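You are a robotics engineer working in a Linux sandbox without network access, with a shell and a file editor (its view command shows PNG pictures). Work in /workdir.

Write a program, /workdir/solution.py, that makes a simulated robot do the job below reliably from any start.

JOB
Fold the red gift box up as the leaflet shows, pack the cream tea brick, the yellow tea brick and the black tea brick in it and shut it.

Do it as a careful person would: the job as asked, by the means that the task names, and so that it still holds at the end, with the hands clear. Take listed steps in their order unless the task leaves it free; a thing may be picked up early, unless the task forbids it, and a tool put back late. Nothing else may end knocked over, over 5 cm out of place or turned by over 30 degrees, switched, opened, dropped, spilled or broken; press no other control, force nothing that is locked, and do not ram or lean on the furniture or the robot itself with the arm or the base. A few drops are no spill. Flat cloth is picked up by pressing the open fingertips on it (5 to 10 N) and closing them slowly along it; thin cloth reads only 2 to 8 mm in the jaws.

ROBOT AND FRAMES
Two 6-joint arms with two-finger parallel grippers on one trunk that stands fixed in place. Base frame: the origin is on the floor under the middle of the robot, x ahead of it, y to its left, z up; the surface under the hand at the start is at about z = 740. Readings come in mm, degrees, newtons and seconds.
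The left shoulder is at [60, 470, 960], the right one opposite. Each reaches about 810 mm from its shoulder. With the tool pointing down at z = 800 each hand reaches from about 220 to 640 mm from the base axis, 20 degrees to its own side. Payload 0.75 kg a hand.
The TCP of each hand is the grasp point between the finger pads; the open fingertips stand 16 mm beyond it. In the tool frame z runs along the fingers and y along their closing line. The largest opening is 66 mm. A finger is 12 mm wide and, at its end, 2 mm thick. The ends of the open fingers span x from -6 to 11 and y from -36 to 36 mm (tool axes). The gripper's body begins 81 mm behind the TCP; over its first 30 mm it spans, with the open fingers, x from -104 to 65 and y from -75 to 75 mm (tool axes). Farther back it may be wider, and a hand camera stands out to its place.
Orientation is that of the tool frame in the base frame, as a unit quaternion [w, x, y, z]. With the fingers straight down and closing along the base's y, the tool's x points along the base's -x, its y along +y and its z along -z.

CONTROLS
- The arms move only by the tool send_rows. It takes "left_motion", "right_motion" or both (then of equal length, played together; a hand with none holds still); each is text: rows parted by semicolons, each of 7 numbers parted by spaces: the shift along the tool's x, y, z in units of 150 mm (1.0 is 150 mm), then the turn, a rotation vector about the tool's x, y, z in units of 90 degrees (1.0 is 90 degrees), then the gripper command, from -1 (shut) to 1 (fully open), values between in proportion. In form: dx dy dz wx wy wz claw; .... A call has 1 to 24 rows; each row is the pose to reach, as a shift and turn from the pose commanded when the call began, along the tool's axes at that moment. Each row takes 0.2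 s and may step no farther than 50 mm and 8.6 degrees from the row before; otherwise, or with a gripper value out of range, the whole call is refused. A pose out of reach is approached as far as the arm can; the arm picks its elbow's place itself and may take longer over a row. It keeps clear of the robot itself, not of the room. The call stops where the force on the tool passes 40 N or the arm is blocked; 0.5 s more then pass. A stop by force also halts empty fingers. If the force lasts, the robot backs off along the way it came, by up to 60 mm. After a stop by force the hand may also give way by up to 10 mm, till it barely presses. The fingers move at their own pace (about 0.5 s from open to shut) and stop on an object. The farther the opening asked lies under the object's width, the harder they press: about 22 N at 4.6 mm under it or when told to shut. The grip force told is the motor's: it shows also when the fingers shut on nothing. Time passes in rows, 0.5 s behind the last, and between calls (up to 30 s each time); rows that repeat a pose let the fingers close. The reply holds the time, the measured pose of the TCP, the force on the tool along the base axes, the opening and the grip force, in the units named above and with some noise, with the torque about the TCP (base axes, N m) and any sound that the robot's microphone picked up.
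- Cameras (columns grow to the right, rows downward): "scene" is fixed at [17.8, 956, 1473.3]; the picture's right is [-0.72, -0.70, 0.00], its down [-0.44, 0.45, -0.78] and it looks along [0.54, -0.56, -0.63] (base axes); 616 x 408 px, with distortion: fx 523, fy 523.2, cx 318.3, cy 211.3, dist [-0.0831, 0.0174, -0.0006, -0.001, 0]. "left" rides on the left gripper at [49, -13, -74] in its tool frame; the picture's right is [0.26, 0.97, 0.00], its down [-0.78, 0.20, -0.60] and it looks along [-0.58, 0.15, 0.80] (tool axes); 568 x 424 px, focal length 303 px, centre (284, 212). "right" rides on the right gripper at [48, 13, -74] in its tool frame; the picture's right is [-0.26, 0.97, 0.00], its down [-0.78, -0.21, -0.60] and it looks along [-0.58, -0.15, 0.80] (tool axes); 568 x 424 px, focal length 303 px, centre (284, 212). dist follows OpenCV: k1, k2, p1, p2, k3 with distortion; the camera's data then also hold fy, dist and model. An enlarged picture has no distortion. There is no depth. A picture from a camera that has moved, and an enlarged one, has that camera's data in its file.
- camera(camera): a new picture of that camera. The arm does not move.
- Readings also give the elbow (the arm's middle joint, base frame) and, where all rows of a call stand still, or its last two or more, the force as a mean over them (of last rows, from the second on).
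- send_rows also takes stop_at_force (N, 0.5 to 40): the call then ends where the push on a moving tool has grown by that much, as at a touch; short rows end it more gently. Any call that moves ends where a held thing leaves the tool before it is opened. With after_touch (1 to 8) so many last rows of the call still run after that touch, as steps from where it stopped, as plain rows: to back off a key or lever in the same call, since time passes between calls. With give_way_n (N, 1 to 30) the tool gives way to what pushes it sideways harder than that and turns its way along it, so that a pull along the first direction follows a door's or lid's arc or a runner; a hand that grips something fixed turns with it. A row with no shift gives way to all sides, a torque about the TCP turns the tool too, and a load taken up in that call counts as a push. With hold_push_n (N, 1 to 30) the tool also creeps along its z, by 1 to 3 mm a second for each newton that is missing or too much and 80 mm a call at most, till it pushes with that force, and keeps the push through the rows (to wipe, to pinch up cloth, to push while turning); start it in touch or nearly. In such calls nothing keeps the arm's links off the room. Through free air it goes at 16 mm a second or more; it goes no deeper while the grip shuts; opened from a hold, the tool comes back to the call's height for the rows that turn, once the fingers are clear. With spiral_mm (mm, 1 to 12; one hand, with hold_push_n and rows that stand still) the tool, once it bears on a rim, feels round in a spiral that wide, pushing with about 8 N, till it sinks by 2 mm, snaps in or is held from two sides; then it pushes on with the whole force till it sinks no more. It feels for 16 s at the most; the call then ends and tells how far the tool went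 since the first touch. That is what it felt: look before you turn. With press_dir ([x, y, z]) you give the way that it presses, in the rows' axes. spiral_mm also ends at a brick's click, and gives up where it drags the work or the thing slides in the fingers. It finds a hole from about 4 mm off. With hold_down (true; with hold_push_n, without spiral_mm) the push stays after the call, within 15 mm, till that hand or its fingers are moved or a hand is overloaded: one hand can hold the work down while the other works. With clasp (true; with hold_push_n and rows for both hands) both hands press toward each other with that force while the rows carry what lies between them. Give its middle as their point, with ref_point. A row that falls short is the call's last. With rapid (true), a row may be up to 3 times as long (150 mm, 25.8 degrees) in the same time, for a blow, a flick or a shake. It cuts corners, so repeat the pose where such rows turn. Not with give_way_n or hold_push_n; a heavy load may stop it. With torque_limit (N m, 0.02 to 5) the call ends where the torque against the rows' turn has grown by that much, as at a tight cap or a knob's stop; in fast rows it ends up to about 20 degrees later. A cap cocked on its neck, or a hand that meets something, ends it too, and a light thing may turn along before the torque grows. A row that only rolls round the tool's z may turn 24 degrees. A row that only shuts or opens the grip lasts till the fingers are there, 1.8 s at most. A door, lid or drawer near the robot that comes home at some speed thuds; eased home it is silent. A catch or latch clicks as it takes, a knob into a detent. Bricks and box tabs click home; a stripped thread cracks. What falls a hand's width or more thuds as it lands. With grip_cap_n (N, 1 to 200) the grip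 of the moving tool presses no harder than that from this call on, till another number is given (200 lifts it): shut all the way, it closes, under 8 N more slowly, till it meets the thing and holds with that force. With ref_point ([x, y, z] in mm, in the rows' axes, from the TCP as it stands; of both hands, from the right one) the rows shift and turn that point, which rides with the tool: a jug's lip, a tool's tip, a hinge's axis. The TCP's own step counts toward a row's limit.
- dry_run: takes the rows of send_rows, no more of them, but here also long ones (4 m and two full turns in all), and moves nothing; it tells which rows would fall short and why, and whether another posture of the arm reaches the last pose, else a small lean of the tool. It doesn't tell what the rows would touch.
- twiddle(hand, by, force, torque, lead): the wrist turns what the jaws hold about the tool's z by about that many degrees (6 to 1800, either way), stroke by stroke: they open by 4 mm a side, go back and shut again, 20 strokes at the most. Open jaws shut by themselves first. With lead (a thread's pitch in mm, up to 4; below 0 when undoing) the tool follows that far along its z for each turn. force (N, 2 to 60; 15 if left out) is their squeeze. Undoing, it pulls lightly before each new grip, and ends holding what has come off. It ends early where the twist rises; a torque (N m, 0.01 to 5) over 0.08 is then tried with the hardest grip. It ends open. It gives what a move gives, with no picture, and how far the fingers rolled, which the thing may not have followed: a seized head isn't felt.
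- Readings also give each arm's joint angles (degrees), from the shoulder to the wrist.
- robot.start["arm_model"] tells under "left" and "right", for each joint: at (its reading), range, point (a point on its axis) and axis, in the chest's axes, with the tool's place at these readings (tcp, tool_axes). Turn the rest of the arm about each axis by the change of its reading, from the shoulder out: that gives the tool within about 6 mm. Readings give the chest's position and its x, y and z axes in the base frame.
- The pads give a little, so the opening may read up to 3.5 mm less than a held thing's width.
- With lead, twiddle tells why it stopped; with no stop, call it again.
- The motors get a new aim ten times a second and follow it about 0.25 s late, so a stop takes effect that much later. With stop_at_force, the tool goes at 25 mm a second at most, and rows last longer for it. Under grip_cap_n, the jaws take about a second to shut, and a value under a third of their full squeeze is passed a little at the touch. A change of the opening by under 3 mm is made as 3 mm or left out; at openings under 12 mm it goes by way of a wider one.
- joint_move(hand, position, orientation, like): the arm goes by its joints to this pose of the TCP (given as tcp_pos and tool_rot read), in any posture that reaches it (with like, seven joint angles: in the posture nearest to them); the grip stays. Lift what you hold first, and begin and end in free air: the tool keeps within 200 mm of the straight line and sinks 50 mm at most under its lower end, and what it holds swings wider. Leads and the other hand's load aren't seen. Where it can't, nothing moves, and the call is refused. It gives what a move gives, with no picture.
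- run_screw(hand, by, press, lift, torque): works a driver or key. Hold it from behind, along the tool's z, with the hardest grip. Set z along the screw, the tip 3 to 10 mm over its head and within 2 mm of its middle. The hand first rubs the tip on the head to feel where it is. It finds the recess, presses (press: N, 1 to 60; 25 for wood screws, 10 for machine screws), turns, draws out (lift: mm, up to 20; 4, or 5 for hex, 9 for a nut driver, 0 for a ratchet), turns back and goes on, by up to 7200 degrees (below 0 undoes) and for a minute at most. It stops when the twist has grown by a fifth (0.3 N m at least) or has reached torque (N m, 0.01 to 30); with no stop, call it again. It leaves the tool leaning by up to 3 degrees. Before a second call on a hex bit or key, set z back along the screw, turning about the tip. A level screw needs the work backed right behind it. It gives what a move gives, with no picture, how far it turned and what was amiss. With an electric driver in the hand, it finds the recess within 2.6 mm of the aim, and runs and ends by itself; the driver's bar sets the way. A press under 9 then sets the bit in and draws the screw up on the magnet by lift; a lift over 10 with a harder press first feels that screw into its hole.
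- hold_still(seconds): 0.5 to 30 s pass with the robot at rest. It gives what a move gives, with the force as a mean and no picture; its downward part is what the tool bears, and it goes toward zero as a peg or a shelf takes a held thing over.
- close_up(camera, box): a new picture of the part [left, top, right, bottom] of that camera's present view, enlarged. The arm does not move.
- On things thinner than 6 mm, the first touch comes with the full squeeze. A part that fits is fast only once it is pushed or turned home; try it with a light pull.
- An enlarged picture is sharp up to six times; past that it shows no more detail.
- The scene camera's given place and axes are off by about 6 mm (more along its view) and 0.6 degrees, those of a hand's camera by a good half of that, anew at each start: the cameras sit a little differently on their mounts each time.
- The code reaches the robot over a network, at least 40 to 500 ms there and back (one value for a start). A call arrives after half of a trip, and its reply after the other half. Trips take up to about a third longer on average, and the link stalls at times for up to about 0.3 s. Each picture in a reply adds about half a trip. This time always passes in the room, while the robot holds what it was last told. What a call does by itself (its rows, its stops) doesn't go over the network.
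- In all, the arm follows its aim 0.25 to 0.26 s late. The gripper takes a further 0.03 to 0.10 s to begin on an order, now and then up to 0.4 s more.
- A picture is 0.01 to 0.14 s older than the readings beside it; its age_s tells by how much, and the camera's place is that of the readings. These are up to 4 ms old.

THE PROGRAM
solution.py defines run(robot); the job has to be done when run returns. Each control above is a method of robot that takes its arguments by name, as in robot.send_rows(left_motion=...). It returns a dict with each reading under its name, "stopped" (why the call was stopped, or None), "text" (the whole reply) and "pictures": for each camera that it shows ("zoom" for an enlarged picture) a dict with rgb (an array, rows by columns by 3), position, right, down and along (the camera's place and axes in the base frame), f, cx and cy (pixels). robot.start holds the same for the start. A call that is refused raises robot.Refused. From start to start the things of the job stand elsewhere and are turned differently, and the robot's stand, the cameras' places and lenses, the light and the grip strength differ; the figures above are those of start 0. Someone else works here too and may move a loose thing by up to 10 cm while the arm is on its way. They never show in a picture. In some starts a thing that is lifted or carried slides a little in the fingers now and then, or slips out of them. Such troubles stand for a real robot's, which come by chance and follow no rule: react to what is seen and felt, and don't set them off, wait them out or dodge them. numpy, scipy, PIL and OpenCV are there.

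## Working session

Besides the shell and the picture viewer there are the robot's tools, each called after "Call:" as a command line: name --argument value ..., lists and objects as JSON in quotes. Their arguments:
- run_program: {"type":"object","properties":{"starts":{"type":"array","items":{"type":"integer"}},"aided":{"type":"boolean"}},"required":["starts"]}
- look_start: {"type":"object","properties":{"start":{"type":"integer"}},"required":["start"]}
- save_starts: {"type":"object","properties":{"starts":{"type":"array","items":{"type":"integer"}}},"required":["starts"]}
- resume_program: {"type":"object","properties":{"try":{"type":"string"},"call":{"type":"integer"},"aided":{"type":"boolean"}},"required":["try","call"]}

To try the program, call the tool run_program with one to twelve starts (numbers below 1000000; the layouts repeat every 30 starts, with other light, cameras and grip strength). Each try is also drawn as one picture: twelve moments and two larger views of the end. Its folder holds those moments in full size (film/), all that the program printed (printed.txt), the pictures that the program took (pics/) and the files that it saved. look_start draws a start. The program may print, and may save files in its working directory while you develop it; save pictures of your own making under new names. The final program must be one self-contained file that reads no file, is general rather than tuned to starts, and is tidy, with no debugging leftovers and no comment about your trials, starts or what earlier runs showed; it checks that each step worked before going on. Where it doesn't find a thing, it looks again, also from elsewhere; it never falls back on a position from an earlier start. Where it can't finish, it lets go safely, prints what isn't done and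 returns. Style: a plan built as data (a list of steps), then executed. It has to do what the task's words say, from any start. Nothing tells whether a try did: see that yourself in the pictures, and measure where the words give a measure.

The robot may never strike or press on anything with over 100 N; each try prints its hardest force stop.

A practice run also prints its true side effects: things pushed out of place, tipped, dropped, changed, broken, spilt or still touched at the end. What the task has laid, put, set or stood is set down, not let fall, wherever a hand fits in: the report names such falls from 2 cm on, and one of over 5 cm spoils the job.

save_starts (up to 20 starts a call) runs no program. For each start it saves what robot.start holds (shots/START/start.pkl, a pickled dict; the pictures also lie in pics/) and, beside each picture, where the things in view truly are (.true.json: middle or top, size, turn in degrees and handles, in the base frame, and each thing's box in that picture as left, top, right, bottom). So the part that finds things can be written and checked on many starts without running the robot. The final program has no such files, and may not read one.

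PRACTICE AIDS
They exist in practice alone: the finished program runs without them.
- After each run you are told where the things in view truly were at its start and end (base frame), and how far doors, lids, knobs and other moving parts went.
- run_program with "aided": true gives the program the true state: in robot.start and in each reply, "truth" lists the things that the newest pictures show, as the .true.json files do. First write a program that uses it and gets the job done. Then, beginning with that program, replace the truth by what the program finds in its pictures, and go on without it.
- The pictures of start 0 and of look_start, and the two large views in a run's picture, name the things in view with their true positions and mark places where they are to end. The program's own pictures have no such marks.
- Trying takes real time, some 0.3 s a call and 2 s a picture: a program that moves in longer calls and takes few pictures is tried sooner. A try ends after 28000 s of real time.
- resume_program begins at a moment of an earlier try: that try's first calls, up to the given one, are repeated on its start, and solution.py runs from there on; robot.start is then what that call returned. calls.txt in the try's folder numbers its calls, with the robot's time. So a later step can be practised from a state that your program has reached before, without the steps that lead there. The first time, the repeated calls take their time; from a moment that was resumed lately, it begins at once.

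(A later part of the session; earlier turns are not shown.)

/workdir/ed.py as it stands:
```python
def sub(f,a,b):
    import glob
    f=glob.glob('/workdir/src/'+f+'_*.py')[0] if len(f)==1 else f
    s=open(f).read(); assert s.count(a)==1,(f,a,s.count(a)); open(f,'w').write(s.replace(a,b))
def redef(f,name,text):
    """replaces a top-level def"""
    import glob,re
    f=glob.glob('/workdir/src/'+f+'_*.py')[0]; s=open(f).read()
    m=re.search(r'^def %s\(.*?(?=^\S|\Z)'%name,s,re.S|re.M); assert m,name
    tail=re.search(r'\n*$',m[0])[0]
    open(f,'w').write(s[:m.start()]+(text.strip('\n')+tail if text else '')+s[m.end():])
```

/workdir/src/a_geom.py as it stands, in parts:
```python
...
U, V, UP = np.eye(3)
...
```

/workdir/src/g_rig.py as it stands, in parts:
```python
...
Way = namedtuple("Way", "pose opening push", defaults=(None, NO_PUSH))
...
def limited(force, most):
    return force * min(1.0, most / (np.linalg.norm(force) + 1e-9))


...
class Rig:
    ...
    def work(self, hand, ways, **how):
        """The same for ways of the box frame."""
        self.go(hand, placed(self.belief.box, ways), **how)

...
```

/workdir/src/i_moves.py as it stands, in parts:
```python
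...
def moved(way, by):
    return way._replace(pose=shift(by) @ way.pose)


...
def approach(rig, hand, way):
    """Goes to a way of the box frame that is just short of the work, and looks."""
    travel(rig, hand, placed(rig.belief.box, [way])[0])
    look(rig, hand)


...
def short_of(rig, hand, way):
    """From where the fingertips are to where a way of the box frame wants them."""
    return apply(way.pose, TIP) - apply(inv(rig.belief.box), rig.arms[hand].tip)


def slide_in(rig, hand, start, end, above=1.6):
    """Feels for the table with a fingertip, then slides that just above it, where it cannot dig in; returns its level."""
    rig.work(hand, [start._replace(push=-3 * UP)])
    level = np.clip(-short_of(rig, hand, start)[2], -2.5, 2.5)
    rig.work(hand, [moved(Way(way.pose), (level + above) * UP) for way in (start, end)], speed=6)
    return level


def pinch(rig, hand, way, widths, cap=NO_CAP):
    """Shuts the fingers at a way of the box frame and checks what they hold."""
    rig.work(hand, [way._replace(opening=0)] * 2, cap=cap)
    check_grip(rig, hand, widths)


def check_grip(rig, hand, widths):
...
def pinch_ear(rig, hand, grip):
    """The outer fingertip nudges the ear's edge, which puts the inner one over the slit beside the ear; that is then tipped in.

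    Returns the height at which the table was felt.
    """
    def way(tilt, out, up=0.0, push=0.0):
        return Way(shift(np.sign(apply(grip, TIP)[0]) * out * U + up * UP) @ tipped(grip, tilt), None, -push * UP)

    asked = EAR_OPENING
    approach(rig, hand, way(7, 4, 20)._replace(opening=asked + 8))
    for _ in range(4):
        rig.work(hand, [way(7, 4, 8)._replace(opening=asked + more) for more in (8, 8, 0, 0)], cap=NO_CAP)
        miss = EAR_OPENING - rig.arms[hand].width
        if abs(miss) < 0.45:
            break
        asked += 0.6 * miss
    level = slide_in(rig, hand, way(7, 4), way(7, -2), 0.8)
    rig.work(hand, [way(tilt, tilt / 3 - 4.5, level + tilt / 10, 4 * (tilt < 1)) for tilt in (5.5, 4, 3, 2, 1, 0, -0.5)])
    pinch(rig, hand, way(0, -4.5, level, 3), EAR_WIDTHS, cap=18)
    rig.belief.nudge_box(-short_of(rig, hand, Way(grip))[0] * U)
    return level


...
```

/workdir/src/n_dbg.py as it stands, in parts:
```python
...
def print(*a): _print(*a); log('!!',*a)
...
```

```bash
cd /workdir && for s in 13 18; do awk '/== 5 /,/== 6 /' runs/084_start$s/trace.txt | grep  "pinch\|look l" | cut -c1-150 | head -30; echo; done; awk '/== 20 /,/== 21 /' runs/084_start15/trace.txt | grep -v "tour\|read_box\|refind" | cut -c1-170 | head -22; awk '/== 23 /,/== 24 /' runs/084_start15/trace.txt | grep -v "tour\|read_box\|refind" | cut -c1-150 | head -24
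```

```text
153 324s travel<approach<pinch_ear l[-128 77 25] lag[0 1 -1] w48.6 F[3 1 4 0] | 
   look l 91/97 [0.6 0.6 0.8] d0.008
155 327s pinch_ear<start_side l[-129 77 11] lag[0 1 1] w40.6 F[-4 -4 4 0] | 
156 328s slide_in<pinch_ear<start_side l[-129 76 5] lag[1 2 -1] w40.8 F[-7 -8 13 1] | 
157 330s slide_in<pinch_ear<start_side l[-123 79 8] lag[1 -1 -2] w40.8 F[-9 -7 5 1] | x=378 y=-6
158 332s pinch_ear<start_side l[-121 79 5] lag[1 -1 -3] w40.0 F[-12 -10 10 0] | y=-7
159 333s pinch<pinch_ear<start_side l[-120 79 6] lag[0 -1 -3] w12.4 F[7 5 -2 0] | y=-6
174 363s travel<approach<pinch_ear l[-128 76 25] lag[0 2 -1] w48.0 F[1 3 5 0] | 
   look l 88/96 [0.  0.  0.5] d0.004
176 366s pinch_ear<start_side l[-128 74 11] lag[0 4 1] w40.0 F[-4 -6 4 0] | 
177 367s slide_in<pinch_ear<start_side l[-128 74 5] lag[0 4 -1] w40.2 F[-7 -10 12 0] | 
178 368s slide_in<pinch_ear<start_side l[-124 79 8] lag[1 -1 -2] w40.0 F[-10 -9 6 0] | 
179 371s pinch_ear<start_side l[-121 80 5] lag[1 -2 -3] w39.6 F[-11 -8 11 0] | y=-8
180 372s pinch<pinch_ear<start_side l[-119 79 6] lag[-1 -1 -3] w17.2 F[9 8 -1 1] | x=379 y=-6
196 407s travel<approach<pinch_ear l[-129 76 24] lag[1 2 -0] w48.6 F[-1 1 4 0] | 
   look l 86/92 [-0.1 -0.   0.2] d0.004
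198 410s pinch_ear<start_side l[-128 77 11] lag[0 1 1] w40.6 F[-7 -8 4 0] | 
199 411s slide_in<pinch_ear<start_side l[-129 76 5] lag[0 2 -1] w41.0 F[-9 -9 11 1] | 
200 412s slide_in<pinch_ear<start_side l[-124 78 6] lag[2 0 -0] w40.6 F[-10 -8 3 0] | y=-7
201 414s pinch_ear<start_side l[-121 79 2] lag[2 -1 -0] w40.0 F[-12 -9 11 0] | x=379 y=-9
202 416s pinch<pinch_ear<start_side l[-121 78 3] lag[1 0 -0] w38.4 F[10 10 -3 16] | x=378 y=-10

158 282s travel<approach<pinch_ear l[-129 77 24] lag[0 1 0] w48.5 F[2 2 4 0] | 
   look l 86/95 [ 0.2 -1.4 -0.4] d0.009
160 284s pinch_ear<start_side l[-129 79 13] lag[0 -1 -0] w40.7 F[-5 -5 4 0] | 
161 285s slide_in<pinch_ear<start_side l[-130 78 5] lag[2 0 -0] w41.1 F[-7 -7 11 1] | 
162 286s slide_in<pinch_ear<start_side l[-123 79 7] lag[1 -1 -2] w40.7 F[-9 -8 4 1] | y=3
163 288s pinch_ear<start_side l[-120 80 5] lag[1 -2 -3] w40.3 F[-11 -10 11 0] | x=370 y=2 yaw=-91
164 289s pinch<pinch_ear<start_side l[-119 79 5] lag[-1 -1 -3] w21.1 F[8 8 -1 0] | y=3 yaw=-90
179 314s travel<approach<pinch_ear l[-129 78 23] lag[1 0 1] w48.1 F[2 3 4 0] | 
   look l 84/90 [-0.5 -0.5 -0.1] d0.010
181 316s pinch_ear<start_side l[-127 79 11] lag[-1 -1 1] w40.3 F[-8 -7 3 0] | 
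182 317s slide_in<pinch_ear<start_side l[-127 79 5] lag[-1 -1 -1] w40.3 F[-3 -3 10 0] | 
183 318s slide_in<pinch_ear<start_side l[-123 77 5] lag[1 1 1] w40.3 F[-9 -8 5 0] | 
184 320s pinch_ear<start_side l[-120 77 2] lag[0 1 -0] w40.0 F[-11 -9 10 0] | x=369 y=-2 yaw=-91
185 321s pinch<pinch_ear<start_side l[-119 77 2] lag[0 1 0] w38.5 F[11 8 -3 16] | 

== 20 fold the right wing up
642 1458s swing<travel<approach l[128 174 102] lag[0 0 -0] w60.1 F[0 -4 4 0] | 
643 1460s travel<approach<sweep l[128 176 46] lag[0 -1 0] w60.1 F[5 6 6 0] | 
644 1460s take_of_box<look<approach | 
   look l 120/146 [ 2.2 -2.4 -0.4] d0.007
645 1462s slide_in<sweep l[129 177 23] lag[-2 -2 1] w59.8 F[11 9 16 0] | 
646 1464s slide_in<sweep l[122 172 23] lag[-13 2 2] w59.5 F[-7 -4 -3 0] | 
647 1465s anchor<slide_in<sweep l[123 172 23] lag[-1 0 -0] w59.8 F[1 2 -2 0] | 
648 1466s anchor<slide_in<sweep r[-182 179 285] lag[0 0 0] w66.0 F[1 -1 -2 0] | 
649 1468s let_go r[-182 179 285] lag[0 0 -0] w66.0 F[0 0 -2 0] | 
650 1469s let_go l[121 172 25] lag[1 0 -2] w65.4 F[3 -1 5 0] | 
651 1471s withdraw<let_go l[174 171 69] lag[1 1 1] w66.0 F[-5 -8 -8 0] | 
652 1473s rise<let_go l[175 173 188] lag[-1 0 2] w66.0 F[0 2 -8 0] | 
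   read True 3.0s misfits []
663 1502s swing<travel<approach l[127 175 102] lag[0 0 -1] w60.1 F[-1 -4 5 0] | 
664 1504s travel<approach<sweep l[126 175 47] lag[1 0 -1] w60.1 F[1 2 4 0] | 
665 1504s take_of_box<look<approach | 
   look l 120/149 [ 1.4 -1.  -0.2] d0.010
666 1506s slide_in<sweep l[129 178 23] lag[-2 -3 1] w59.8 F[11 10 13 0] | 
667 1508s slide_in<sweep l[112 176 23] lag[-2 -1 1] w60.1 F[7 7 6 0] | 
668 1510s swing<travel<approach r[-21 166 102] lag[1 -1 -0] w0.0 F[-10 7 2 21] | 
669 1512s travel<approach<hold r[-20 165 16] lag[0 0 -1] w0.0 F[2 -1 5 21] | 
== 23 pack the cream brick
769 1739s swing<stow<pick l[-46 501 252] lag[2 -2 1] w66.0 F[0 1 -2 0] | 
770 1744s swing<travel<pick r[ 24 -163 241] lag[56 -40 -33] w65.7 F[-13 -8 -5 0] | 
771 1746s swing<travel<pick r[ 79 -205 208] lag[1 1 -0] w65.7 F[-15 -5 -3 0] | 
772 1749s travel<pick<move_brick r[ 80 -206 52] lag[0 2 -1] w65.7 F[3 0 5 0] | 
773 1749s spot<pick<move_brick | 
   spot cream [ 493. -278.] err [0. 0.] 0; black [ 414. -278.] err [-0.5  0.5] 0
774 1752s pick<move_brick<pack r[ 78 -206 26] lag[1 1 -1] w53.9 F[2 1 4 0] | 
775 1753s pick<move_brick<pack r[ 78 -207 8] lag[1 1 -1] w53.9 F[3 0 4 0] | 
776 1755s pick<move_brick<pack r[ 78 -207 7] lag[1 1 -0] w43.4 F[5 2 10 14] | 
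777 1757s carry<move_brick<pack r[ 72 -196 64] lag[-124 199 3] w23.9 F[-10 -5 0 0] | 
778 1758s anchor<carry<move_brick l[-45 500 253] lag[0 0 0] w66.0 F[0 1 1 0] | 
779 1759s anchor<carry<move_brick r[ 74 -196 65] lag[0 0 -0] w0.0 F[-2 1 -1 23] | 
780 1762s carry<move_brick<pack r[-53 2 67] lag[1 1 -0] w0.0 F[-6 -9 2 22] | 
781 1764s withdraw<let_go r[-54 2 135] lag[2 1 2] w0.0 F[-1 0 -7 23] | 
782 1766s rise<let_go r[-53 3 205] lag[1 0 3] w0.0 F[0 0 -7 23] | 
783 1767s let_go l[-45 500 253] lag[0 0 0] w66.0 F[0 0 1 0] | 
   read True 0.8s misfits []
794 1794s swing<stow<look_over l[-45 500 253] lag[1 -1 1] w66.0 F[-1 0 -2 0] | 
795 1797s swing<look_over<find_brick r[-42 -87 210] lag[0 1 0] w66.0 F[-11 -9 -3 0] | 
796 1797s spot<look_over<find_brick | 
   spot black [ 414. -278.] err [0.5 1.5] 0; cream [ 491. -278.] err [1. 1.] 1
797 1800s swing<stow<look_over l[-45 500 254] lag[1 -1 0] w66.0 F[-1 -1 -1 0] | 
798 1803s swing<look_over<find_brick r[60 -51 216] lag[1 1 0] w66.0 F[-16 -12 -5 0] | 
```

```bash
cd /workdir && cat src/b_box.py | head -70
```

```text
# ---------------------------------------------------------------- the box
# Box frame: origin on the table under the floor's middle, U to the right side, V to the lid.

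CARD = 3.0
MID = CARD / 2


class Panel:
    """A flat piece of the blank; it turns upward about its crease, which is its outline's last edge."""

    def __init__(self, parent, outline, creases=()):
        self.parent = parent
        self.outline = np.array(outline, float)
        a, b = self.outline[-1], self.outline[0]
        self.pivot = np.r_[(a + b) / 2, MID]
        along = unit(np.r_[b - a, 0])
        out = np.cross(UP, along)
        self.out = out * np.sign(out[:2] @ (self.outline.mean(0) - a))
        self.axis = np.cross(self.out, UP)
        self.length = float(((self.outline - a) @ self.out[:2]).max())
        self.creases = set(creases) | {len(outline) - 1}

    def edges(self):
        """Each edge's start, its run, its outward normal and whether it is a crease."""
        ring = np.c_[self.outline, np.zeros(len(self.outline))]
        runs = np.roll(ring, -1, 0) - ring
        sense = np.sign(np.cross(ring, runs)[:, 2].sum())
        return [(a, run, sense * unit(np.cross(run, UP)), k in self.creases) for k, (a, run) in enumerate(zip(ring, runs))]


def both_halves(half):
    return half + [(-x, y) for x, y in reversed(half)]


def make_panels():
    panels = {
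        "floor": Panel(None, both_halves([(101.5, -61.5), (101.5, 61.5)]), (0, 1, 2)),
        "front": Panel("floor", both_halves([(102.2, -61.5), (102.2, -106.5)]), (1,)),
        "top": Panel("front", both_halves([(98.6, -106.5), (98.5, -113.3)]), (1,)),
        "inner": Panel("top", both_halves([(98.5, -113.3), (95.7, -156.8), (73, -156.8), (71.3, -159.8),
                                           (40.2, -159.8), (38.5, -156.8)])),
        "back": Panel("floor", both_halves([(101, 61.5), (101, 106.5)]), (1,)),
        "lid": Panel("back", both_halves([(97.3, 106.5), (97.3, 219.5)]), (0, 1, 2)),
        "flap": Panel("lid", both_halves([(91.6, 219.5), (80.5, 255.7)])),
    }
    for name, s in (("right", 1), ("left", -1)):
        def mirrored(points):
            return [(s * x, y) for x, y in points]
        panels[name + " side"] = Panel(
            "floor", mirrored([(101.5, -58.2), (146, -58.2), (146, 58.2), (101.5, 58.2)]), (0, 2))
        panels[name + " front ear"] = Panel(
            name + " side", mirrored([(104.6, -58.2), (104.6, -117.1), (134.4, -117.1), (144.2, -97.2), (144.2, -58.2)]))
        panels[name + " back ear"] = Panel(
            name + " side", mirrored([(104.6, 58.2), (104.6, 110), (134.4, 110), (144.2, 90.2), (144.2, 58.2)]))
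        panels[name + " wing"] = Panel(
            "lid", mirrored([(97.3, 112.6), (102.7, 112.8), (112.4, 119), (121.8, 131), (133.6, 152.3),
                             (133.6, 197.5), (97.3, 212.8)]))
    return panels


PANELS = make_panels()
FOLDS = [name for name in PANELS if name != "floor"]
MIDDLE = np.array([0.0, 48.0, 0.0])             # of the whole blank


def panel_poses(angles):
    """For each panel, the motion from its place in the flat blank to its place at these fold angles."""
    poses = {}
```

```bash
cd /workdir && cat > tmp/sl.py <<'E'
import glob,re,collections,sys
rows=collections.defaultdict(list)
for f in sorted(sum((glob.glob('/workdir/runs/%s_*/trace.txt'%r) for r in sys.argv[1:]),[])):
    step=''; L=[]
    for l in open(f):
        if l.startswith('=='): step=l.split()[1]; continue
        m=re.match(r'\d+ \d+s (slide_in<\w+)\S* (\w)\[([^\]]*)\] lag\[([^\]]*)\] w\S+ F\[([^\]]*)\]',l)
        if m: L.append((step,m[1],m[2],[float(x) for x in m[3].split()],[float(x) for x in m[4].split()],[float(x) for x in m[5].split()]))
        elif L:
            a,b=L[0],L[-1]; rows[a[0],a[1]].append((f.split('start')[1].split('/')[0],int(b[3][2]-a[3][2]),int(b[4][2]),int(max(abs(b[4][0]),abs(b[4][1]))))); L=[]
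for k,v in rows.items():
    print(k); print('   rise',*['%2d'%x[1] for x in v]); print('   lagz',*['%2d'%x[2] for x in v]); print('   lag ',*['%2d'%x[3] for x in v])
E
python3 tmp/sl.py 080 081 083 084
```

```text
('4', 'slide_in<pinch_ear')
   rise  1  1  0  2  0  1  1  1  0  0  2  0  1  1  1  1  3  3  2  0  1  0  0  1  1  0  0  1  0  1  1
   lagz  0  1  1 -1  1  0  0  0  1  0 -1  0  0  0  0  0 -2 -2  0  0  0  1  1  0  0  0  1  1  1  0  0
   lag   1  2  1  0  2  1  1  2  2  2  1  0  1  0  1  1  1  2  1  1  1  3  1  2  1  2  3  3  3  1  1
('5', 'slide_in<pinch_ear')
   rise  2  1  0  1  0  1  0  1  0  1  1  0  2  1  1  3  3  1  1  1  2  0
   lagz -1  0  1  0  0 -1  0  0  0  1 -1  0 -1  0  0 -2 -2  0  0  0 -2  1
   lag   3  1  2  0  2  0  1  0  1  3  2  2  2  1  2  1  1  2  2  1  1  1
('6', 'slide_in<pinch_ear')
   rise  0  0  0  0  0  0  1  0  0  1  0  0  0  1  2  0  1  1  1
   lagz  1  1  0  0  1  1  0  1  1  0  1  1  1  0  0  1  0  0  0
   lag   3  2  1  2  2  1  1  2  2  1  4  1  2  1  0  1  2  2  2
('7', 'slide_in<sweep')
   rise  0  0  1  0  1  1  3  0  0  1  1  1  1  2  1  1  1  1  1
   lagz  1  1  1  1  0  1 -1  1  1  1  0  0  0  0  1  1  1  1  1
   lag   2  1  0  1  1  1  2  1  2  2  2  1  2  1  4  1  1  2  2
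('8', 'slide_in<sweep')
   rise  0  0  1  1  0  1  1  2  1  2  0  0  1  2  2  0  1  2  0
   lagz  1  1  1  0  2  1  1  0  1  0  2  1  0  0  0  1  0  0  1
   lag   2  1  1  1  2  2  2  1  2  1  4  2  1  2  2  3  2  1  1
('16', 'slide_in<kink')
   rise  0  2  1  1  0  1  2  2  1  2  0  1  1  1  3  0  0  1  1
   lagz  1  0  0  1  1  1  0 -1  1  0  1  1  1  0 -1  1  1  1  1
   lag   1  1  2  1  1  1  1  0  2  0  3  2  1  1  1  1  0  1  2
('17', 'slide_in<roll_over')
   rise  0  0  0  0  0  0  0  0  0  0  0  0  0  0  0  0  0  0  0  0  0  0
   lagz -3 -2 -1 -1 -1 -2 -2 -2 -2 -1 -1 -1 -1 -2 -1 -1 -2 -1 -2 -2 -2 -2
   lag   3  1  1  2  3  1  1  2  1  2  2  2  2  2  2  2  0  2  2  3  2  1
('19', 'slide_in<sweep')
   rise  0  0  0  1  0  1  0  0  0  0 -1  1  2  2  0  0  1  1
   lagz  2  1  1  1  2  1  1  1  1  1  2  1  0  0  1  2  0  1
   lag   4  2  2  1  1  2  1  3  1  2  2  2  2  1  1  1  2  2
('20', 'slide_in<sweep')
   rise  0  0  0  0  1  1  0  1  0  2  0  1  0  1  1  1  0  0  0  0
   lagz  1  1  2  1  1  1  2  1  1  0  1  1  1  1  0  1  2  2  1  1
   lag   3  1  3  0  1  0  0  1  4  3  1  1  1  2  1  1  3 13  2  2
('21', 'slide_in<sweep')
   rise  1  1  1  1  0  1  1  0  3  1  1  1  1  2  1  1  0  1
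   lagz  0  1  1  0  1  1  0  1 -1  1  0  0  1  0  0  1  1  1
   lag   2  2  1  0  1  2  2  3  1  1  1  1  1  0  1  3  2  2
```

```bash
cd /workdir && for s in 10 11 14; do grep -B2 -A3 -m1 "slide_in<roll_over" runs/084_start$s/trace.txt | cut -c1-200; done; for s in 10 11; do awk '/== 20 /,/== 21 /' runs/084_start$s/trace.txt | grep "slide_in\|follow" | head -4 | cut -c1-160; done; cat src/a_geom.py | sed -n 1,107p | grep -n "^def \|^[A-Z_]* =" 
```

```text
496 1060s take_of_box<look<approach | 
   look r 83/88 [-1.6  2.4  0.8] d0.007
497 1062s slide_in<roll_over<lock_front l[-1 25 3] lag[1 0 -2] w0.0 F[-7 6 21 25] r[ -2 -118 22] lag[2 2 -0] w65.5 F[-10 -7 11 0] | x=409 y=21
498 1064s slide_in<roll_over<lock_front l[-1 25 3] lag[0 0 -2] w0.0 F[-6 5 22 26] r[-1 -79 24] lag[1 3 0] w65.8 F[-10 -9 5 1] | front=9
499 1068s roll_over<lock_front l[-1 25 3] lag[0 0 -1] w0.0 F[-10 11 23 26] r[0 -46 60] lag[0 3 1] w66.0 F[-11 -13 3 2] | front=80 rs=76 rfe=88 ls=78 lfe=87
500 1070s follow<roll_over<lock_front l[0 25 3] lag[0 1 -1] w0.0 F[-9 10 22 25] r[ 1 -50 61] lag[-1 1 -1] w66.0 F[3 -1 3 1] | front=85 top=49 rfe=94 lfe=93
531 991s take_of_box<look<approach | 
   look r 86/91 [-0.9  2.1  0.6] d0.007
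532 992s slide_in<roll_over<lock_front l[-2 24 3] lag[2 1 -1] w0.0 F[-7 7 21 26] r[ -1 -117 22] lag[2 0 0] w65.6 F[-2 -4 9 0] | x=412
533 994s slide_in<roll_over<lock_front l[-2 24 3] lag[2 1 -1] w0.0 F[-7 6 22 26] r[ 1 -79 23] lag[-1 3 1] w65.9 F[-8 -9 5 0] | front=9 y=27
534 998s roll_over<lock_front l[-2 24 3] lag[1 1 -1] w0.0 F[-6 7 21 26] r[ 0 -45 60] lag[0 3 1] w65.9 F[-10 -13 2 2] | front=80 top=51 rs=75 rfe=89 ls=76 lfe=88
535 1000s follow<roll_over<lock_front l[-2 23 3] lag[1 1 -1] w0.0 F[-7 8 21 25] r[ 1 -49 62] lag[-1 0 -2] w65.9 F[1 -2 5 1] | front=87 top=48 rfe=97 lfe=96
498 960s take_of_box<look<approach | 
   look r 35/90 [-3.5  3.5  0.1] d0.009
499 961s slide_in<roll_over<lock_front l[-1 21 3] lag[1 3 -2] w0.0 F[-4 3 23 26] r[ 0 -117 21] lag[0 2 1] w65.9 F[-8 -8 10 0] | 
500 963s slide_in<roll_over<lock_front l[-1 21 3] lag[1 3 -2] w0.0 F[-4 3 24 25] r[ 2 -79 21] lag[-2 3 2] w65.9 F[-8 -10 4 0] | front=13
501 967s roll_over<lock_front l[-1 21 3] lag[1 3 -2] w0.0 F[-5 6 22 26] r[0 -46 58] lag[0 4 2] w65.9 F[-10 -14 1 0] | front=87 top=50 rs=76 rfe=96 ls=77 lfe=96
502 968s follow<roll_over<lock_front l[-1 21 3] lag[1 3 -2] w0.0 F[-7 7 23 26] r[ 1 -51 59] lag[-1 2 1] w65.9 F[2 -2 4 0] | front=93 top=48 rs=77 rfe=104 lfe=104
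628 1320s slide_in<sweep l[130 175 22] lag[-2 0 1] w59.7 F[8 9 13 0] | 
629 1322s slide_in<sweep l[111 173 23] lag[-2 1 1] w59.8 F[6 6 6 0] | 
634 1330s follow<sweep l[106 173 31] lag[-4 2 3] w55.6 F[ 7 1 -10 3] r[-22 167 2] lag[2 -2 -1] w0.0 F[-12 6 26 23] | rw=24
635 1331s follow<sweep l[105 173 33] lag[-2 2 1] w55.6 F[ 7 2 -10 2] r[-22 167 2] lag[2 -2 -1] w0.0 F[-11 5 27 22] | rw=29
664 1214s slide_in<sweep l[129 177 23] lag[-1 -3 1] w59.9 F[4 6 6 0] | 
665 1216s slide_in<sweep l[112 175 24] lag[-1 0 0] w59.9 F[6 6 5 0] | y=7
670 1223s follow<sweep l[108 173 30] lag[-6 2 4] w55.6 F[10 2 -9 3] r[-22 168 1] lag[2 -3 -0] w0.0 F[-12 7 27 25] | rw=23
671 1224s follow<sweep l[104 173 35] lag[-2 1 -1] w55.4 F[8 2 -9 3] r[-22 168 1] lag[2 -3 -0] w0.0 F[-14 8 26 25] | rw=33
25:def unit(v):
30:def rot(axis, degrees):
34:def spin(axis, degrees):
43:def pose(R=None, p=(0, 0, 0)):
51:def shift(by):
55:def inv(T):
59:def apply(T, points):
63:def about(point, axis, degrees):
69:def twist(x):
74:def untwist(T):
78:def blend(A, B, s):
83:def axes(z, y):
90:def flat(x, y, yaw, z=0.0):
94:def heading(degrees):
98:def bearing(v):
102:def yaw_of(T):
106:def wrap(degrees):
```

```bash
cd /workdir && python3 - <<'E'
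from ed import *
redef('i','slide_in','''def slide_in(rig, hand, start, end, above=1.6):
    """Feels for the table with a fingertip, then slides that just above it, where it cannot dig in; returns its level.

    The joints' friction lifts or lowers the tip as it sets out, which is made good over the first few mm.
    """
    rig.work(hand, [start._replace(push=-3 * UP)])
    level, more = np.clip(-short_of(rig, hand, start)[2], -2.5, 2.5), 0.0
    start, run = moved(Way(start.pose), (level + above) * UP), (end.pose - start.pose)[:3, 3]
    for stage in ([0, 3], [6.5], [np.inf]):
        ways = [moved(start, limited(run, mm)) for mm in stage]
        rig.work(hand, [moved(way, more * UP) for way in ways], speed=6)
        more += np.clip(0.7 * short_of(rig, hand, ways[-1])[2], -1.2, 1.2)
    return level
''')
sub('i',"approach(rig, hand, way(7, 4, 20)","approach(rig, hand, way(7, 11, 20)")
sub('i',"[way(7, 4, 8)._replace","[way(7, 11, 8)._replace")
sub('i',"slide_in(rig, hand, way(7, 4), way(7, -2), 0.8)","slide_in(rig, hand, way(7, 11), way(7, -2), 0.8)")
E
grep -n "slide_in" src/*.py; ls runs/084_start13/ck_* runs/084_start18/ck_* runs/083_start17/ck_* runs/084_start15/ck_* | tr '\n' ' ' | sed 's/runs\///g; s/.pkl//g; s/_start/./g' | cut -c1-1800; cat mk.sh
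```

```text
src/i_moves.py:115:def slide_in(rig, hand, start, end, above=1.6):
src/i_moves.py:204:    level = slide_in(rig, hand, way(7, 11), way(7, -2), 0.8)
src/j_folds.py:53:    slide_in(rig, hand, outside, moved(ways[0], touch * panel.out))
src/j_folds.py:119:    slide_in(rig, "right", moved(ways[0], -22 * V), moved(ways[0], -V))
src/j_folds.py:166:    slide_in(rig, hand, outside, raising[first])
083.17/ck_209 083.17/ck_231 083.17/ck_253 083.17/ck_28 083.17/ck_286 083.17/ck_319 083.17/ck_348 083.17/ck_376 083.17/ck_401 083.17/ck_430 083.17/ck_458 083.17/ck_483 083.17/ck_531 083.17/ck_555 083.17/ck_57 083.17/ck_614 083.17/ck_662 083.17/ck_693 083.17/ck_723 083.17/ck_773 083.17/ck_78 083.17/ck_799 083.17/ck_816 083.17/ck_832 083.17/ck_848 083.17/ck_852 083.17/ck_893 083.17/ck_909 083.17/ck_92 084.13/ck_151 084.13/ck_216 084.13/ck_238 084.13/ck_271 084.13/ck_28 084.13/ck_304 084.13/ck_333 084.13/ck_361 084.13/ck_386 084.13/ck_415 084.13/ck_443 084.13/ck_468 084.13/ck_50 084.13/ck_516 084.13/ck_540 084.13/ck_593 084.13/ck_63 084.13/ck_641 084.13/ck_671 084.13/ck_702 084.13/ck_752 084.13/ck_76 084.13/ck_778 084.13/ck_820 084.13/ck_836 084.13/ck_852 084.13/ck_856 084.13/ck_897 084.13/ck_913 084.15/ck_167 084.15/ck_189 084.15/ck_211 084.15/ck_242 084.15/ck_275 084.15/ck_28 084.15/ck_304 084.15/ck_332 084.15/ck_357 084.15/ck_386 084.15/ck_414 084.15/ck_439 084.15/ck_487 084.15/ck_511 084.15/ck_563 084.15/ck_611 084.15/ck_64 084.15/ck_641 084.15/ck_692 084.15/ck_742 084.15/ck_768 084.15/ck_77 084.15/ck_819 084.15/ck_835 084.15/ck_851 084.15/ck_855 084.15/ck_896 084.15/ck_90 084.15/ck_912 084.18/ck_156 084.18/ck_200 084.18/ck_222 084.18/ck_254 084.18/ck_28 084.18/ck_287 084.18/ck_316 084.18/ck_344 084.18/ck_369 084.18/ck_398 084.18/ck_426 084.18/ck_44 084.18/ck_451 084.18/ck_499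 084.18/ck_523 084.18/ck_578 084.18/ck_58 084.18/ck_626 084.18/ck_657 084.18/ck_685 084.18/ck_735 084.18/ck_761 084.18/ck_778 084.18/ck_794 084.18/ck_810 084.18/ck_814 084.18/ck_82 084.18/ck_855 084.18/ck_871 
#!/bin/bash
# mk.sh 'args of debug()'
cd /workdir; cat src/[a-n]_*.py > solution.py; printf '\ndef run(robot):\n    debug(robot,%s)\n' "$1" >> solution.py; python3 -c "import ast;ast.parse(open('solution.py').read())"
```

```bash
cd /workdir && ./mk.sh 'ck=[("084.13",151),("084.18",156),("083.17",92)],stop=9,tries=4'
```

```text
(no output)
```

Call:
resume_program --try "084_start13" --call 151 --aided true

```text
start 13: the program ran to its end; ended at 538 s after 116 calls; force stops 0; side effects: none; picture: runs/085_start13/film.png
truly, at the start (base frame, mm): red gift box middle [295.0, 214.0, 741.0], turned 11.0 degrees; tea brick middle [382.0, -250.0, 749.0], turned -97.0 degrees; red gift box inside top [295.0, 216.0, 743.0], turned 11.0 degrees; tea brick middle [337.0, -158.0, 749.0], turned -96.0 degrees; tea brick middle [402.0, 14.0, 749.0], turned 14.0 degrees; red gift box right side middle [417.0, 238.0, 741.0], turned to 0.0 degrees (shut 90.0, open 0.0); red gift box back wall middle [280.0, 297.0, 741.0], turned to -0.0 degrees (shut 90.0, open 0.0); red gift box right back ear middle [401.0, 320.0, 741.0], turned to 0.0 degrees (shut 90.0, open 0.0); red gift box front wall middle [311.0, 132.0, 741.0], turned to -0.0 degrees (shut 90.0, open 0.0); red gift box right front ear middle [433.0, 152.0, 741.0], turned to -0.0 degrees (shut 90.0, open 0.0); red gift box wall top middle [316.0, 106.0, 741.0], turned to -0.0 degrees (shut 90.0, open 0.0); red gift box lid middle [265.0, 375.0, 741.0], turned to -0.0 degrees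 (shut 90.0, open 0.0); red gift box right lid wing middle [376.0, 399.0, 741.0], turned to 0.0 degrees (shut 90.0, open 0.0); red gift box inner wall middle [321.0, 81.0, 741.0], turned to -0.0 degrees (shut 90.0, open 0.0); red gift box left side middle [173.0, 191.0, 741.0], turned to 0.0 degrees (shut 90.0, open 0.0); red gift box left front ear middle [190.0, 106.0, 741.0], turned to -0.0 degrees (shut 90.0, open 0.0)
truly, at the end (base frame, mm): red gift box middle [380.0, -7.0, 742.0], turned -90.0 degrees; tea brick middle [498.0, -274.0, 749.0], turned -180.0 degrees; red gift box inside top [382.0, -7.0, 743.0], turned -90.0 degrees; tea brick middle [416.0, -279.0, 749.0], turned 180.0 degrees; tea brick middle [337.0, -277.0, 749.0], turned 0.0 degrees; red gift box right front ear middle [296.0, -122.0, 763.0], turned to -23.1 degrees (shut 90.0, open 0.0); red gift box right side middle [380.0, -111.0, 764.0], turned to 84.0 degrees (shut 90.0, open 0.0); red gift box right back ear middle [462.0, -121.0, 763.0], turned to -23.2 degrees (shut 90.0, open 0.0); red gift box front wall middle [296.0, -7.0, 742.0], turned to 0.0 degrees (shut 90.0, open 0.0); red gift box wall top middle [270.0, -7.0, 742.0], turned to 0.0 degrees (shut 90.0, open 0.0); red gift box inner wall middle [244.0, -7.0, 742.0], turned to 0.0 degrees (shut 90.0, open 0.0); red gift box back wall middle [464.0, -7.0, 742.0], turned to -0.0 degrees (shut 90.0, open 0.0); leaflet middle [675.0, 517.0, 873.0], turned -84.0 degrees; red gift box right lid wing middle [546.0, -120.0, 742.0], turned to 0.0 degrees (shut 90.0, open 0.0); red gift box left front ear middle [297.0, 111.0, 763.0], turned to -29.9 degrees (shut 90.0, open 0.0); red gift box left side middle [380.0, 97.0, 764.0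], turned to 85.0 degrees (shut 90.0, open 0.0)
truly, parts that move: red gift box right side turns from 90 (shut) to 0 (open) degrees: 0 at the start, -1.6 to 151.2 on the way, 84 at the end; red gift box back wall turns from 90 (shut) to 0 (open) degrees: -0 at the start, -0.2 to -0 on the way, -0 at the end; red gift box right back ear turns from 90 (shut) to 0 (open) degrees: 0 at the start, -44.4 to 0.4 on the way, -23.2 at the end; red gift box front wall turns from 90 (shut) to 0 (open) degrees: -0 at the start, -0 to -0 on the way, 0 at the end; red gift box right front ear turns from 90 (shut) to 0 (open) degrees: -0 at the start, -44.4 to 0.1 on the way, -23.1 at the end; red gift box wall top turns from 90 (shut) to 0 (open) degrees: -0 at the start, -0 to -0 on the way, 0 at the end; red gift box lid turns from 90 (shut) to 0 (open) degrees: -0 at the start, -0 to 0.1 on the way, 0 at the end; red gift box right lid wing turns from 90 (shut) to 0 (open) degrees: 0 at the start, 0 to 0 on the way, 0 at the end
```

Call:
resume_program --try "083_start17" --call 92 --aided true

```text
start 17: the program ran to its end; ended at 486 s after 194 calls; force stops 0; side effects: none; picture: runs/086_start17/film.png
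truly, at the start (base frame, mm): red gift box middle [406.0, 301.0, 741.0], turned -121.0 degrees; tea brick middle [254.0, -66.0, 749.0], turned -157.0 degrees; red gift box inside top [407.0, 300.0, 743.0], turned -121.0 degrees; tea brick middle [465.0, -62.0, 749.0], turned 56.0 degrees; tea brick middle [318.0, 75.0, 749.0], turned 172.0 degrees; red gift box front wall middle [334.0, 345.0, 741.0], turned to -0.0 degrees (shut 90.0, open 0.0); red gift box wall top middle [312.0, 358.0, 741.0], turned to -0.0 degrees (shut 90.0, open 0.0); red gift box right side middle [341.0, 195.0, 741.0], turned to 0.0 degrees (shut 90.0, open 0.0); red gift box right front ear middle [267.0, 240.0, 741.0], turned to -0.0 degrees (shut 90.0, open 0.0); red gift box inner wall middle [290.0, 372.0, 741.0], turned to -0.0 degrees (shut 90.0, open 0.0); red gift box back wall middle [478.0, 257.0, 741.0], turned to -0.0 degrees (shut 90.0, open 0.0); red gift box right back ear middle [413.0, 152.0, 741.0], turned to 0.0 degrees (shut 90.0, open 0.0); red gift box left side middle [470.0, 407.0, 741.0], turned to 0.0 degrees (shut 90.0, open 0.0); red gift box left front ear middle [396.0, 452.0, 741.0], turned to -0.0 degrees (shut 90.0, open 0.0); red gift box left back ear middle [542.0, 364.0, 741.0], turned to 0.0 degrees (shut 90.0, open 0.0); red gift box lid middle [545.0, 216.0, 741.0], turned to -0.0 degrees (shut 90.0, open 0.0)
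truly, at the end (base frame, mm): red gift box middle [382.0, 6.0, 742.0], turned -90.0 degrees; tea brick middle [496.0, -274.0, 749.0], turned -179.0 degrees; red gift box inside top [384.0, 6.0, 743.0], turned -90.0 degrees; tea brick middle [415.0, -275.0, 749.0], turned 1.0 degrees; tea brick middle [337.0, -275.0, 749.0], turned -180.0 degrees; red gift box right front ear middle [298.0, -109.0, 762.0], turned to -19.6 degrees (shut 90.0, open 0.0); red gift box right side middle [383.0, -99.0, 764.0], turned to 81.2 degrees (shut 90.0, open 0.0); red gift box right back ear middle [465.0, -107.0, 762.0], turned to -19.6 degrees (shut 90.0, open 0.0); red gift box front wall middle [298.0, 6.0, 742.0], turned to 0.0 degrees (shut 90.0, open 0.0); red gift box wall top middle [272.0, 5.0, 742.0], turned to 0.0 degrees (shut 90.0, open 0.0); red gift box inner wall middle [247.0, 5.0, 742.0], turned to 0.0 degrees (shut 90.0, open 0.0); red gift box left front ear middle [298.0, 123.0, 762.0], turned to -27.9 degrees (shut 90.0, open 0.0); red gift box back wall middle [467.0, 6.0, 742.0], turned to 0.0 degrees (shut 90.0, open 0.0); red gift box right lid wing middle [549.0, -107.0, 742.0], turned to 0.1 degrees (shut 90.0, open 0.0); red gift box left side middle [382.0, 110.0, 764.0], turned to 82.4 degrees (shut 90.0, open 0.0); red gift box left back ear middle [462.0, 123.0, 762.0], turned to -28.0 degrees (shut 90.0, open 0.0)
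truly, parts that move: red gift box front wall turns from 90 (shut) to 0 (open) degrees: -0 at the start, -0 to -0 on the way, 0 at the end; red gift box wall top turns from 90 (shut) to 0 (open) degrees: -0 at the start, -0 to -0 on the way, 0 at the end; red gift box right side turns from 90 (shut) to 0 (open) degrees: 0 at the start, -1.9 to 149.8 on the way, 81.2 at the end; red gift box right front ear turns from 90 (shut) to 0 (open) degrees: -0 at the start, -38.2 to -0 on the way, -19.6 at the end; red gift box inner wall turns from 90 (shut) to 0 (open) degrees: -0 at the start, -0 to -0 on the way, 0 at the end; red gift box back wall turns from 90 (shut) to 0 (open) degrees: -0 at the start, -0.2 to -0 on the way, 0 at the end; red gift box right back ear turns from 90 (shut) to 0 (open) degrees: 0 at the start, -38.2 to 0.6 on the way, -19.6 at the end; red gift box left side turns from 90 (shut) to 0 (open) degrees: 0 at the start, -0.5 to 153.8 on the way, 82.4 at the end
```

```bash
cd /workdir; for r in 085_start13 086_start17; do grep -h '^!!' runs/$r/log.txt; grep "slide_in\|pinch<" runs/$r/trace.txt | cut -c1-120; echo; done
```

```text
156 328s slide_in<pinch_ear<start_side l[-136 76 5] lag[0 2 -0] w40.8 F[-3 -6 12 1] | 
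157 329s slide_in<pinch_ear<start_side l[-133 78 6] lag[1 0 -0] w40.6 F[-8 -7 4 0] | 
158 330s slide_in<pinch_ear<start_side l[-130 79 5] lag[1 -1 -0] w40.8 F[-9 -8 4 0] | 
159 332s slide_in<pinch_ear<start_side l[-124 78 6] lag[1 0 -0] w40.8 F[-9 -8 4 1] | y=-7
161 335s pinch<pinch_ear<start_side l[-121 79 3] lag[1 -1 -1] w38.4 F[8 9 0 17] | x=376
181 376s slide_in<pinch_ear<start_side r[136 78 4] lag[-1 0 0] w40.0 F[7 -7 9 0] | 
182 377s slide_in<pinch_ear<start_side r[134 77 5] lag[-1 1 0] w40.0 F[9 -9 4 0] | 
183 378s slide_in<pinch_ear<start_side r[130 77 4] lag[-1 1 1] w40.0 F[10 -8 2 0] | 
184 380s slide_in<pinch_ear<start_side r[124 77 5] lag[-1 1 1] w40.0 F[11 -9 3 0] | 
186 383s pinch<pinch_ear<start_side r[120 78 2] lag[-1 0 -0] w38.4 F[-11 9 -5 16] | y=-8
204 422s slide_in<sweep l[-141 0 24] lag[1 0 -0] w59.6 F[-6 -6 9 0] | 
205 423s slide_in<sweep l[-138 0 25] lag[1 0 1] w60.0 F[-5 -8 4 0] | 
206 424s slide_in<sweep l[-134 0 26] lag[1 0 1] w60.0 F[-4 -6 5 0] | 
207 426s slide_in<sweep l[-120 1 26] lag[1 -1 1] w60.0 F[-6 -7 5 0] | y=-7
238 486s slide_in<sweep r[142 -2 23] lag[-2 2 1] w59.6 F[10 -10 13 0] | 
239 487s slide_in<sweep r[138 0 23] lag[-1 0 1] w60.0 F[5 -8 7 0] | 
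240 488s slide_in<sweep r[135 -1 24] lag[-1 1 2] w60.0 F[6 -7 4 0] | 
241 490s slide_in<sweep r[120 -1 25] lag[-2 1 1] w60.0 F[5 -8 6 0] | z=741

99 174s slide_in<pinch_ear<bring l[135 78 5] lag[0 0 -0] w39.7 F[0 -5 10 0] | 
100 175s slide_in<pinch_ear<bring l[133 79 5] lag[-1 -1 1] w40.1 F[5 9 -7 0] | 
101 175s slide_in<pinch_ear<bring l[130 78 4] lag[-1 0 1] w40.1 F[4 10 -7 0] | 
102 176s slide_in<pinch_ear<bring l[123 78 5] lag[-1 0 1] w40.1 F[4 10 -8 0] | x=407 y=303 z=742
104 179s pinch<pinch_ear<bring l[119 77 3] lag[1 1 -0] w38.6 F[-2 -5 0 15] | y=307
126 224s slide_in<pinch_ear<bring l[-135 77 3] lag[-1 1 -0] w40.1 F[-1 -2 10 0] | 
127 225s slide_in<pinch_ear<bring l[-134 77 3] lag[2 1 1] w40.1 F[-1 -4 -3 0] | 
128 226s slide_in<pinch_ear<bring l[-129 77 4] lag[0 1 1] w40.1 F[0 4 1 0] | 
129 226s slide_in<pinch_ear<bring l[-123 78 5] lag[0 0 -1] w40.1 F[-3 -19 3 0] | x=382 y=58
131 230s pinch<pinch_ear<bring l[-119 77 1] lag[0 1 -0] w38.6 F[-1 -7 -2 15] | x=380 y=55
174 311s slide_in<pinch_ear<start_side l[-136 79 5] lag[1 -1 -1] w41.0 F[-3 -2 11 1] | 
175 312s slide_in<pinch_ear<start_side l[-132 79 6] lag[-1 -1 -1] w40.7 F[-9 -8 3 0] | 
176 313s slide_in<pinch_ear<start_side l[-129 79 5] lag[0 -1 -0] w40.7 F[-9 -7 4 0] | 
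177 314s slide_in<pinch_ear<start_side l[-123 79 6] lag[1 -1 -1] w40.7 F[-9 -8 4 0] | 
179 317s pinch<pinch_ear<start_side l[-121 78 2] lag[1 0 0] w38.6 F[10 8 -1 15] | x=378 y=1
198 349s slide_in<pinch_ear<start_side r[139 78 4] lag[-4 0 -0] w40.3 F[7 -9 10 1] | 
199 350s slide_in<pinch_ear<start_side r[134 77 7] lag[-1 1 -1] w40.1 F[10 -9 3 0] | 
200 351s slide_in<pinch_ear<start_side r[131 78 4] lag[-2 1 -0] w40.1 F[12 -10 6 0] | 
201 352s slide_in<pinch_ear<start_side r[125 78 5] lag[-3 0 0] w40.1 F[10 -9 4 0] | 
203 355s pinch<pinch_ear<start_side r[121 76 2] lag[-2 2 -0] w38.6 F[-12 10 -5 15] | x=377 y=3
221 388s slide_in<sweep l[-141 -2 24] lag[1 2 -0] w59.3 F[-7 -8 13 0] | 
222 390s slide_in<sweep l[-139 -1 24] lag[2 1 1] w59.5 F[-5 -6 5 0] | 
223 390s slide_in<sweep l[-135 -2 25] lag[2 2 2] w59.5 F[-3 -5 2 0] | 
224 392s slide_in<sweep l[-119 0 28] lag[1 0 0] w59.7 F[-5 -7 4 0] | y=3
255 441s slide_in<sweep r[142 0 23] lag[-2 0 1] w59.1 F[ 9 -10 13 0] | 
256 442s slide_in<sweep r[139 -1 24] lag[-2 1 1] w59.5 F[6 -8 5 0] | 
257 442s slide_in<sweep r[135 -2 24] lag[-1 2 2] w59.5 F[7 -8 5 0] | 
258 444s slide_in<sweep r[120 -2 25] lag[-2 2 1] w59.7 F[6 -7 5 0] | 
```

```bash
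cd /workdir && python3 - <<'E'
from ed import *
sub('i',"more += np.clip(0.7 * short_of(rig, hand, ways[-1])[2], -1.2, 1.2)","more = np.clip(more + 0.7 * short_of(rig, hand, ways[-1])[2], -2.4, 1.8)")
E
./mk.sh 'tries=4' && mkdir -p snap/087 && cp src/* snap/087/
```

```text
(no output)
```

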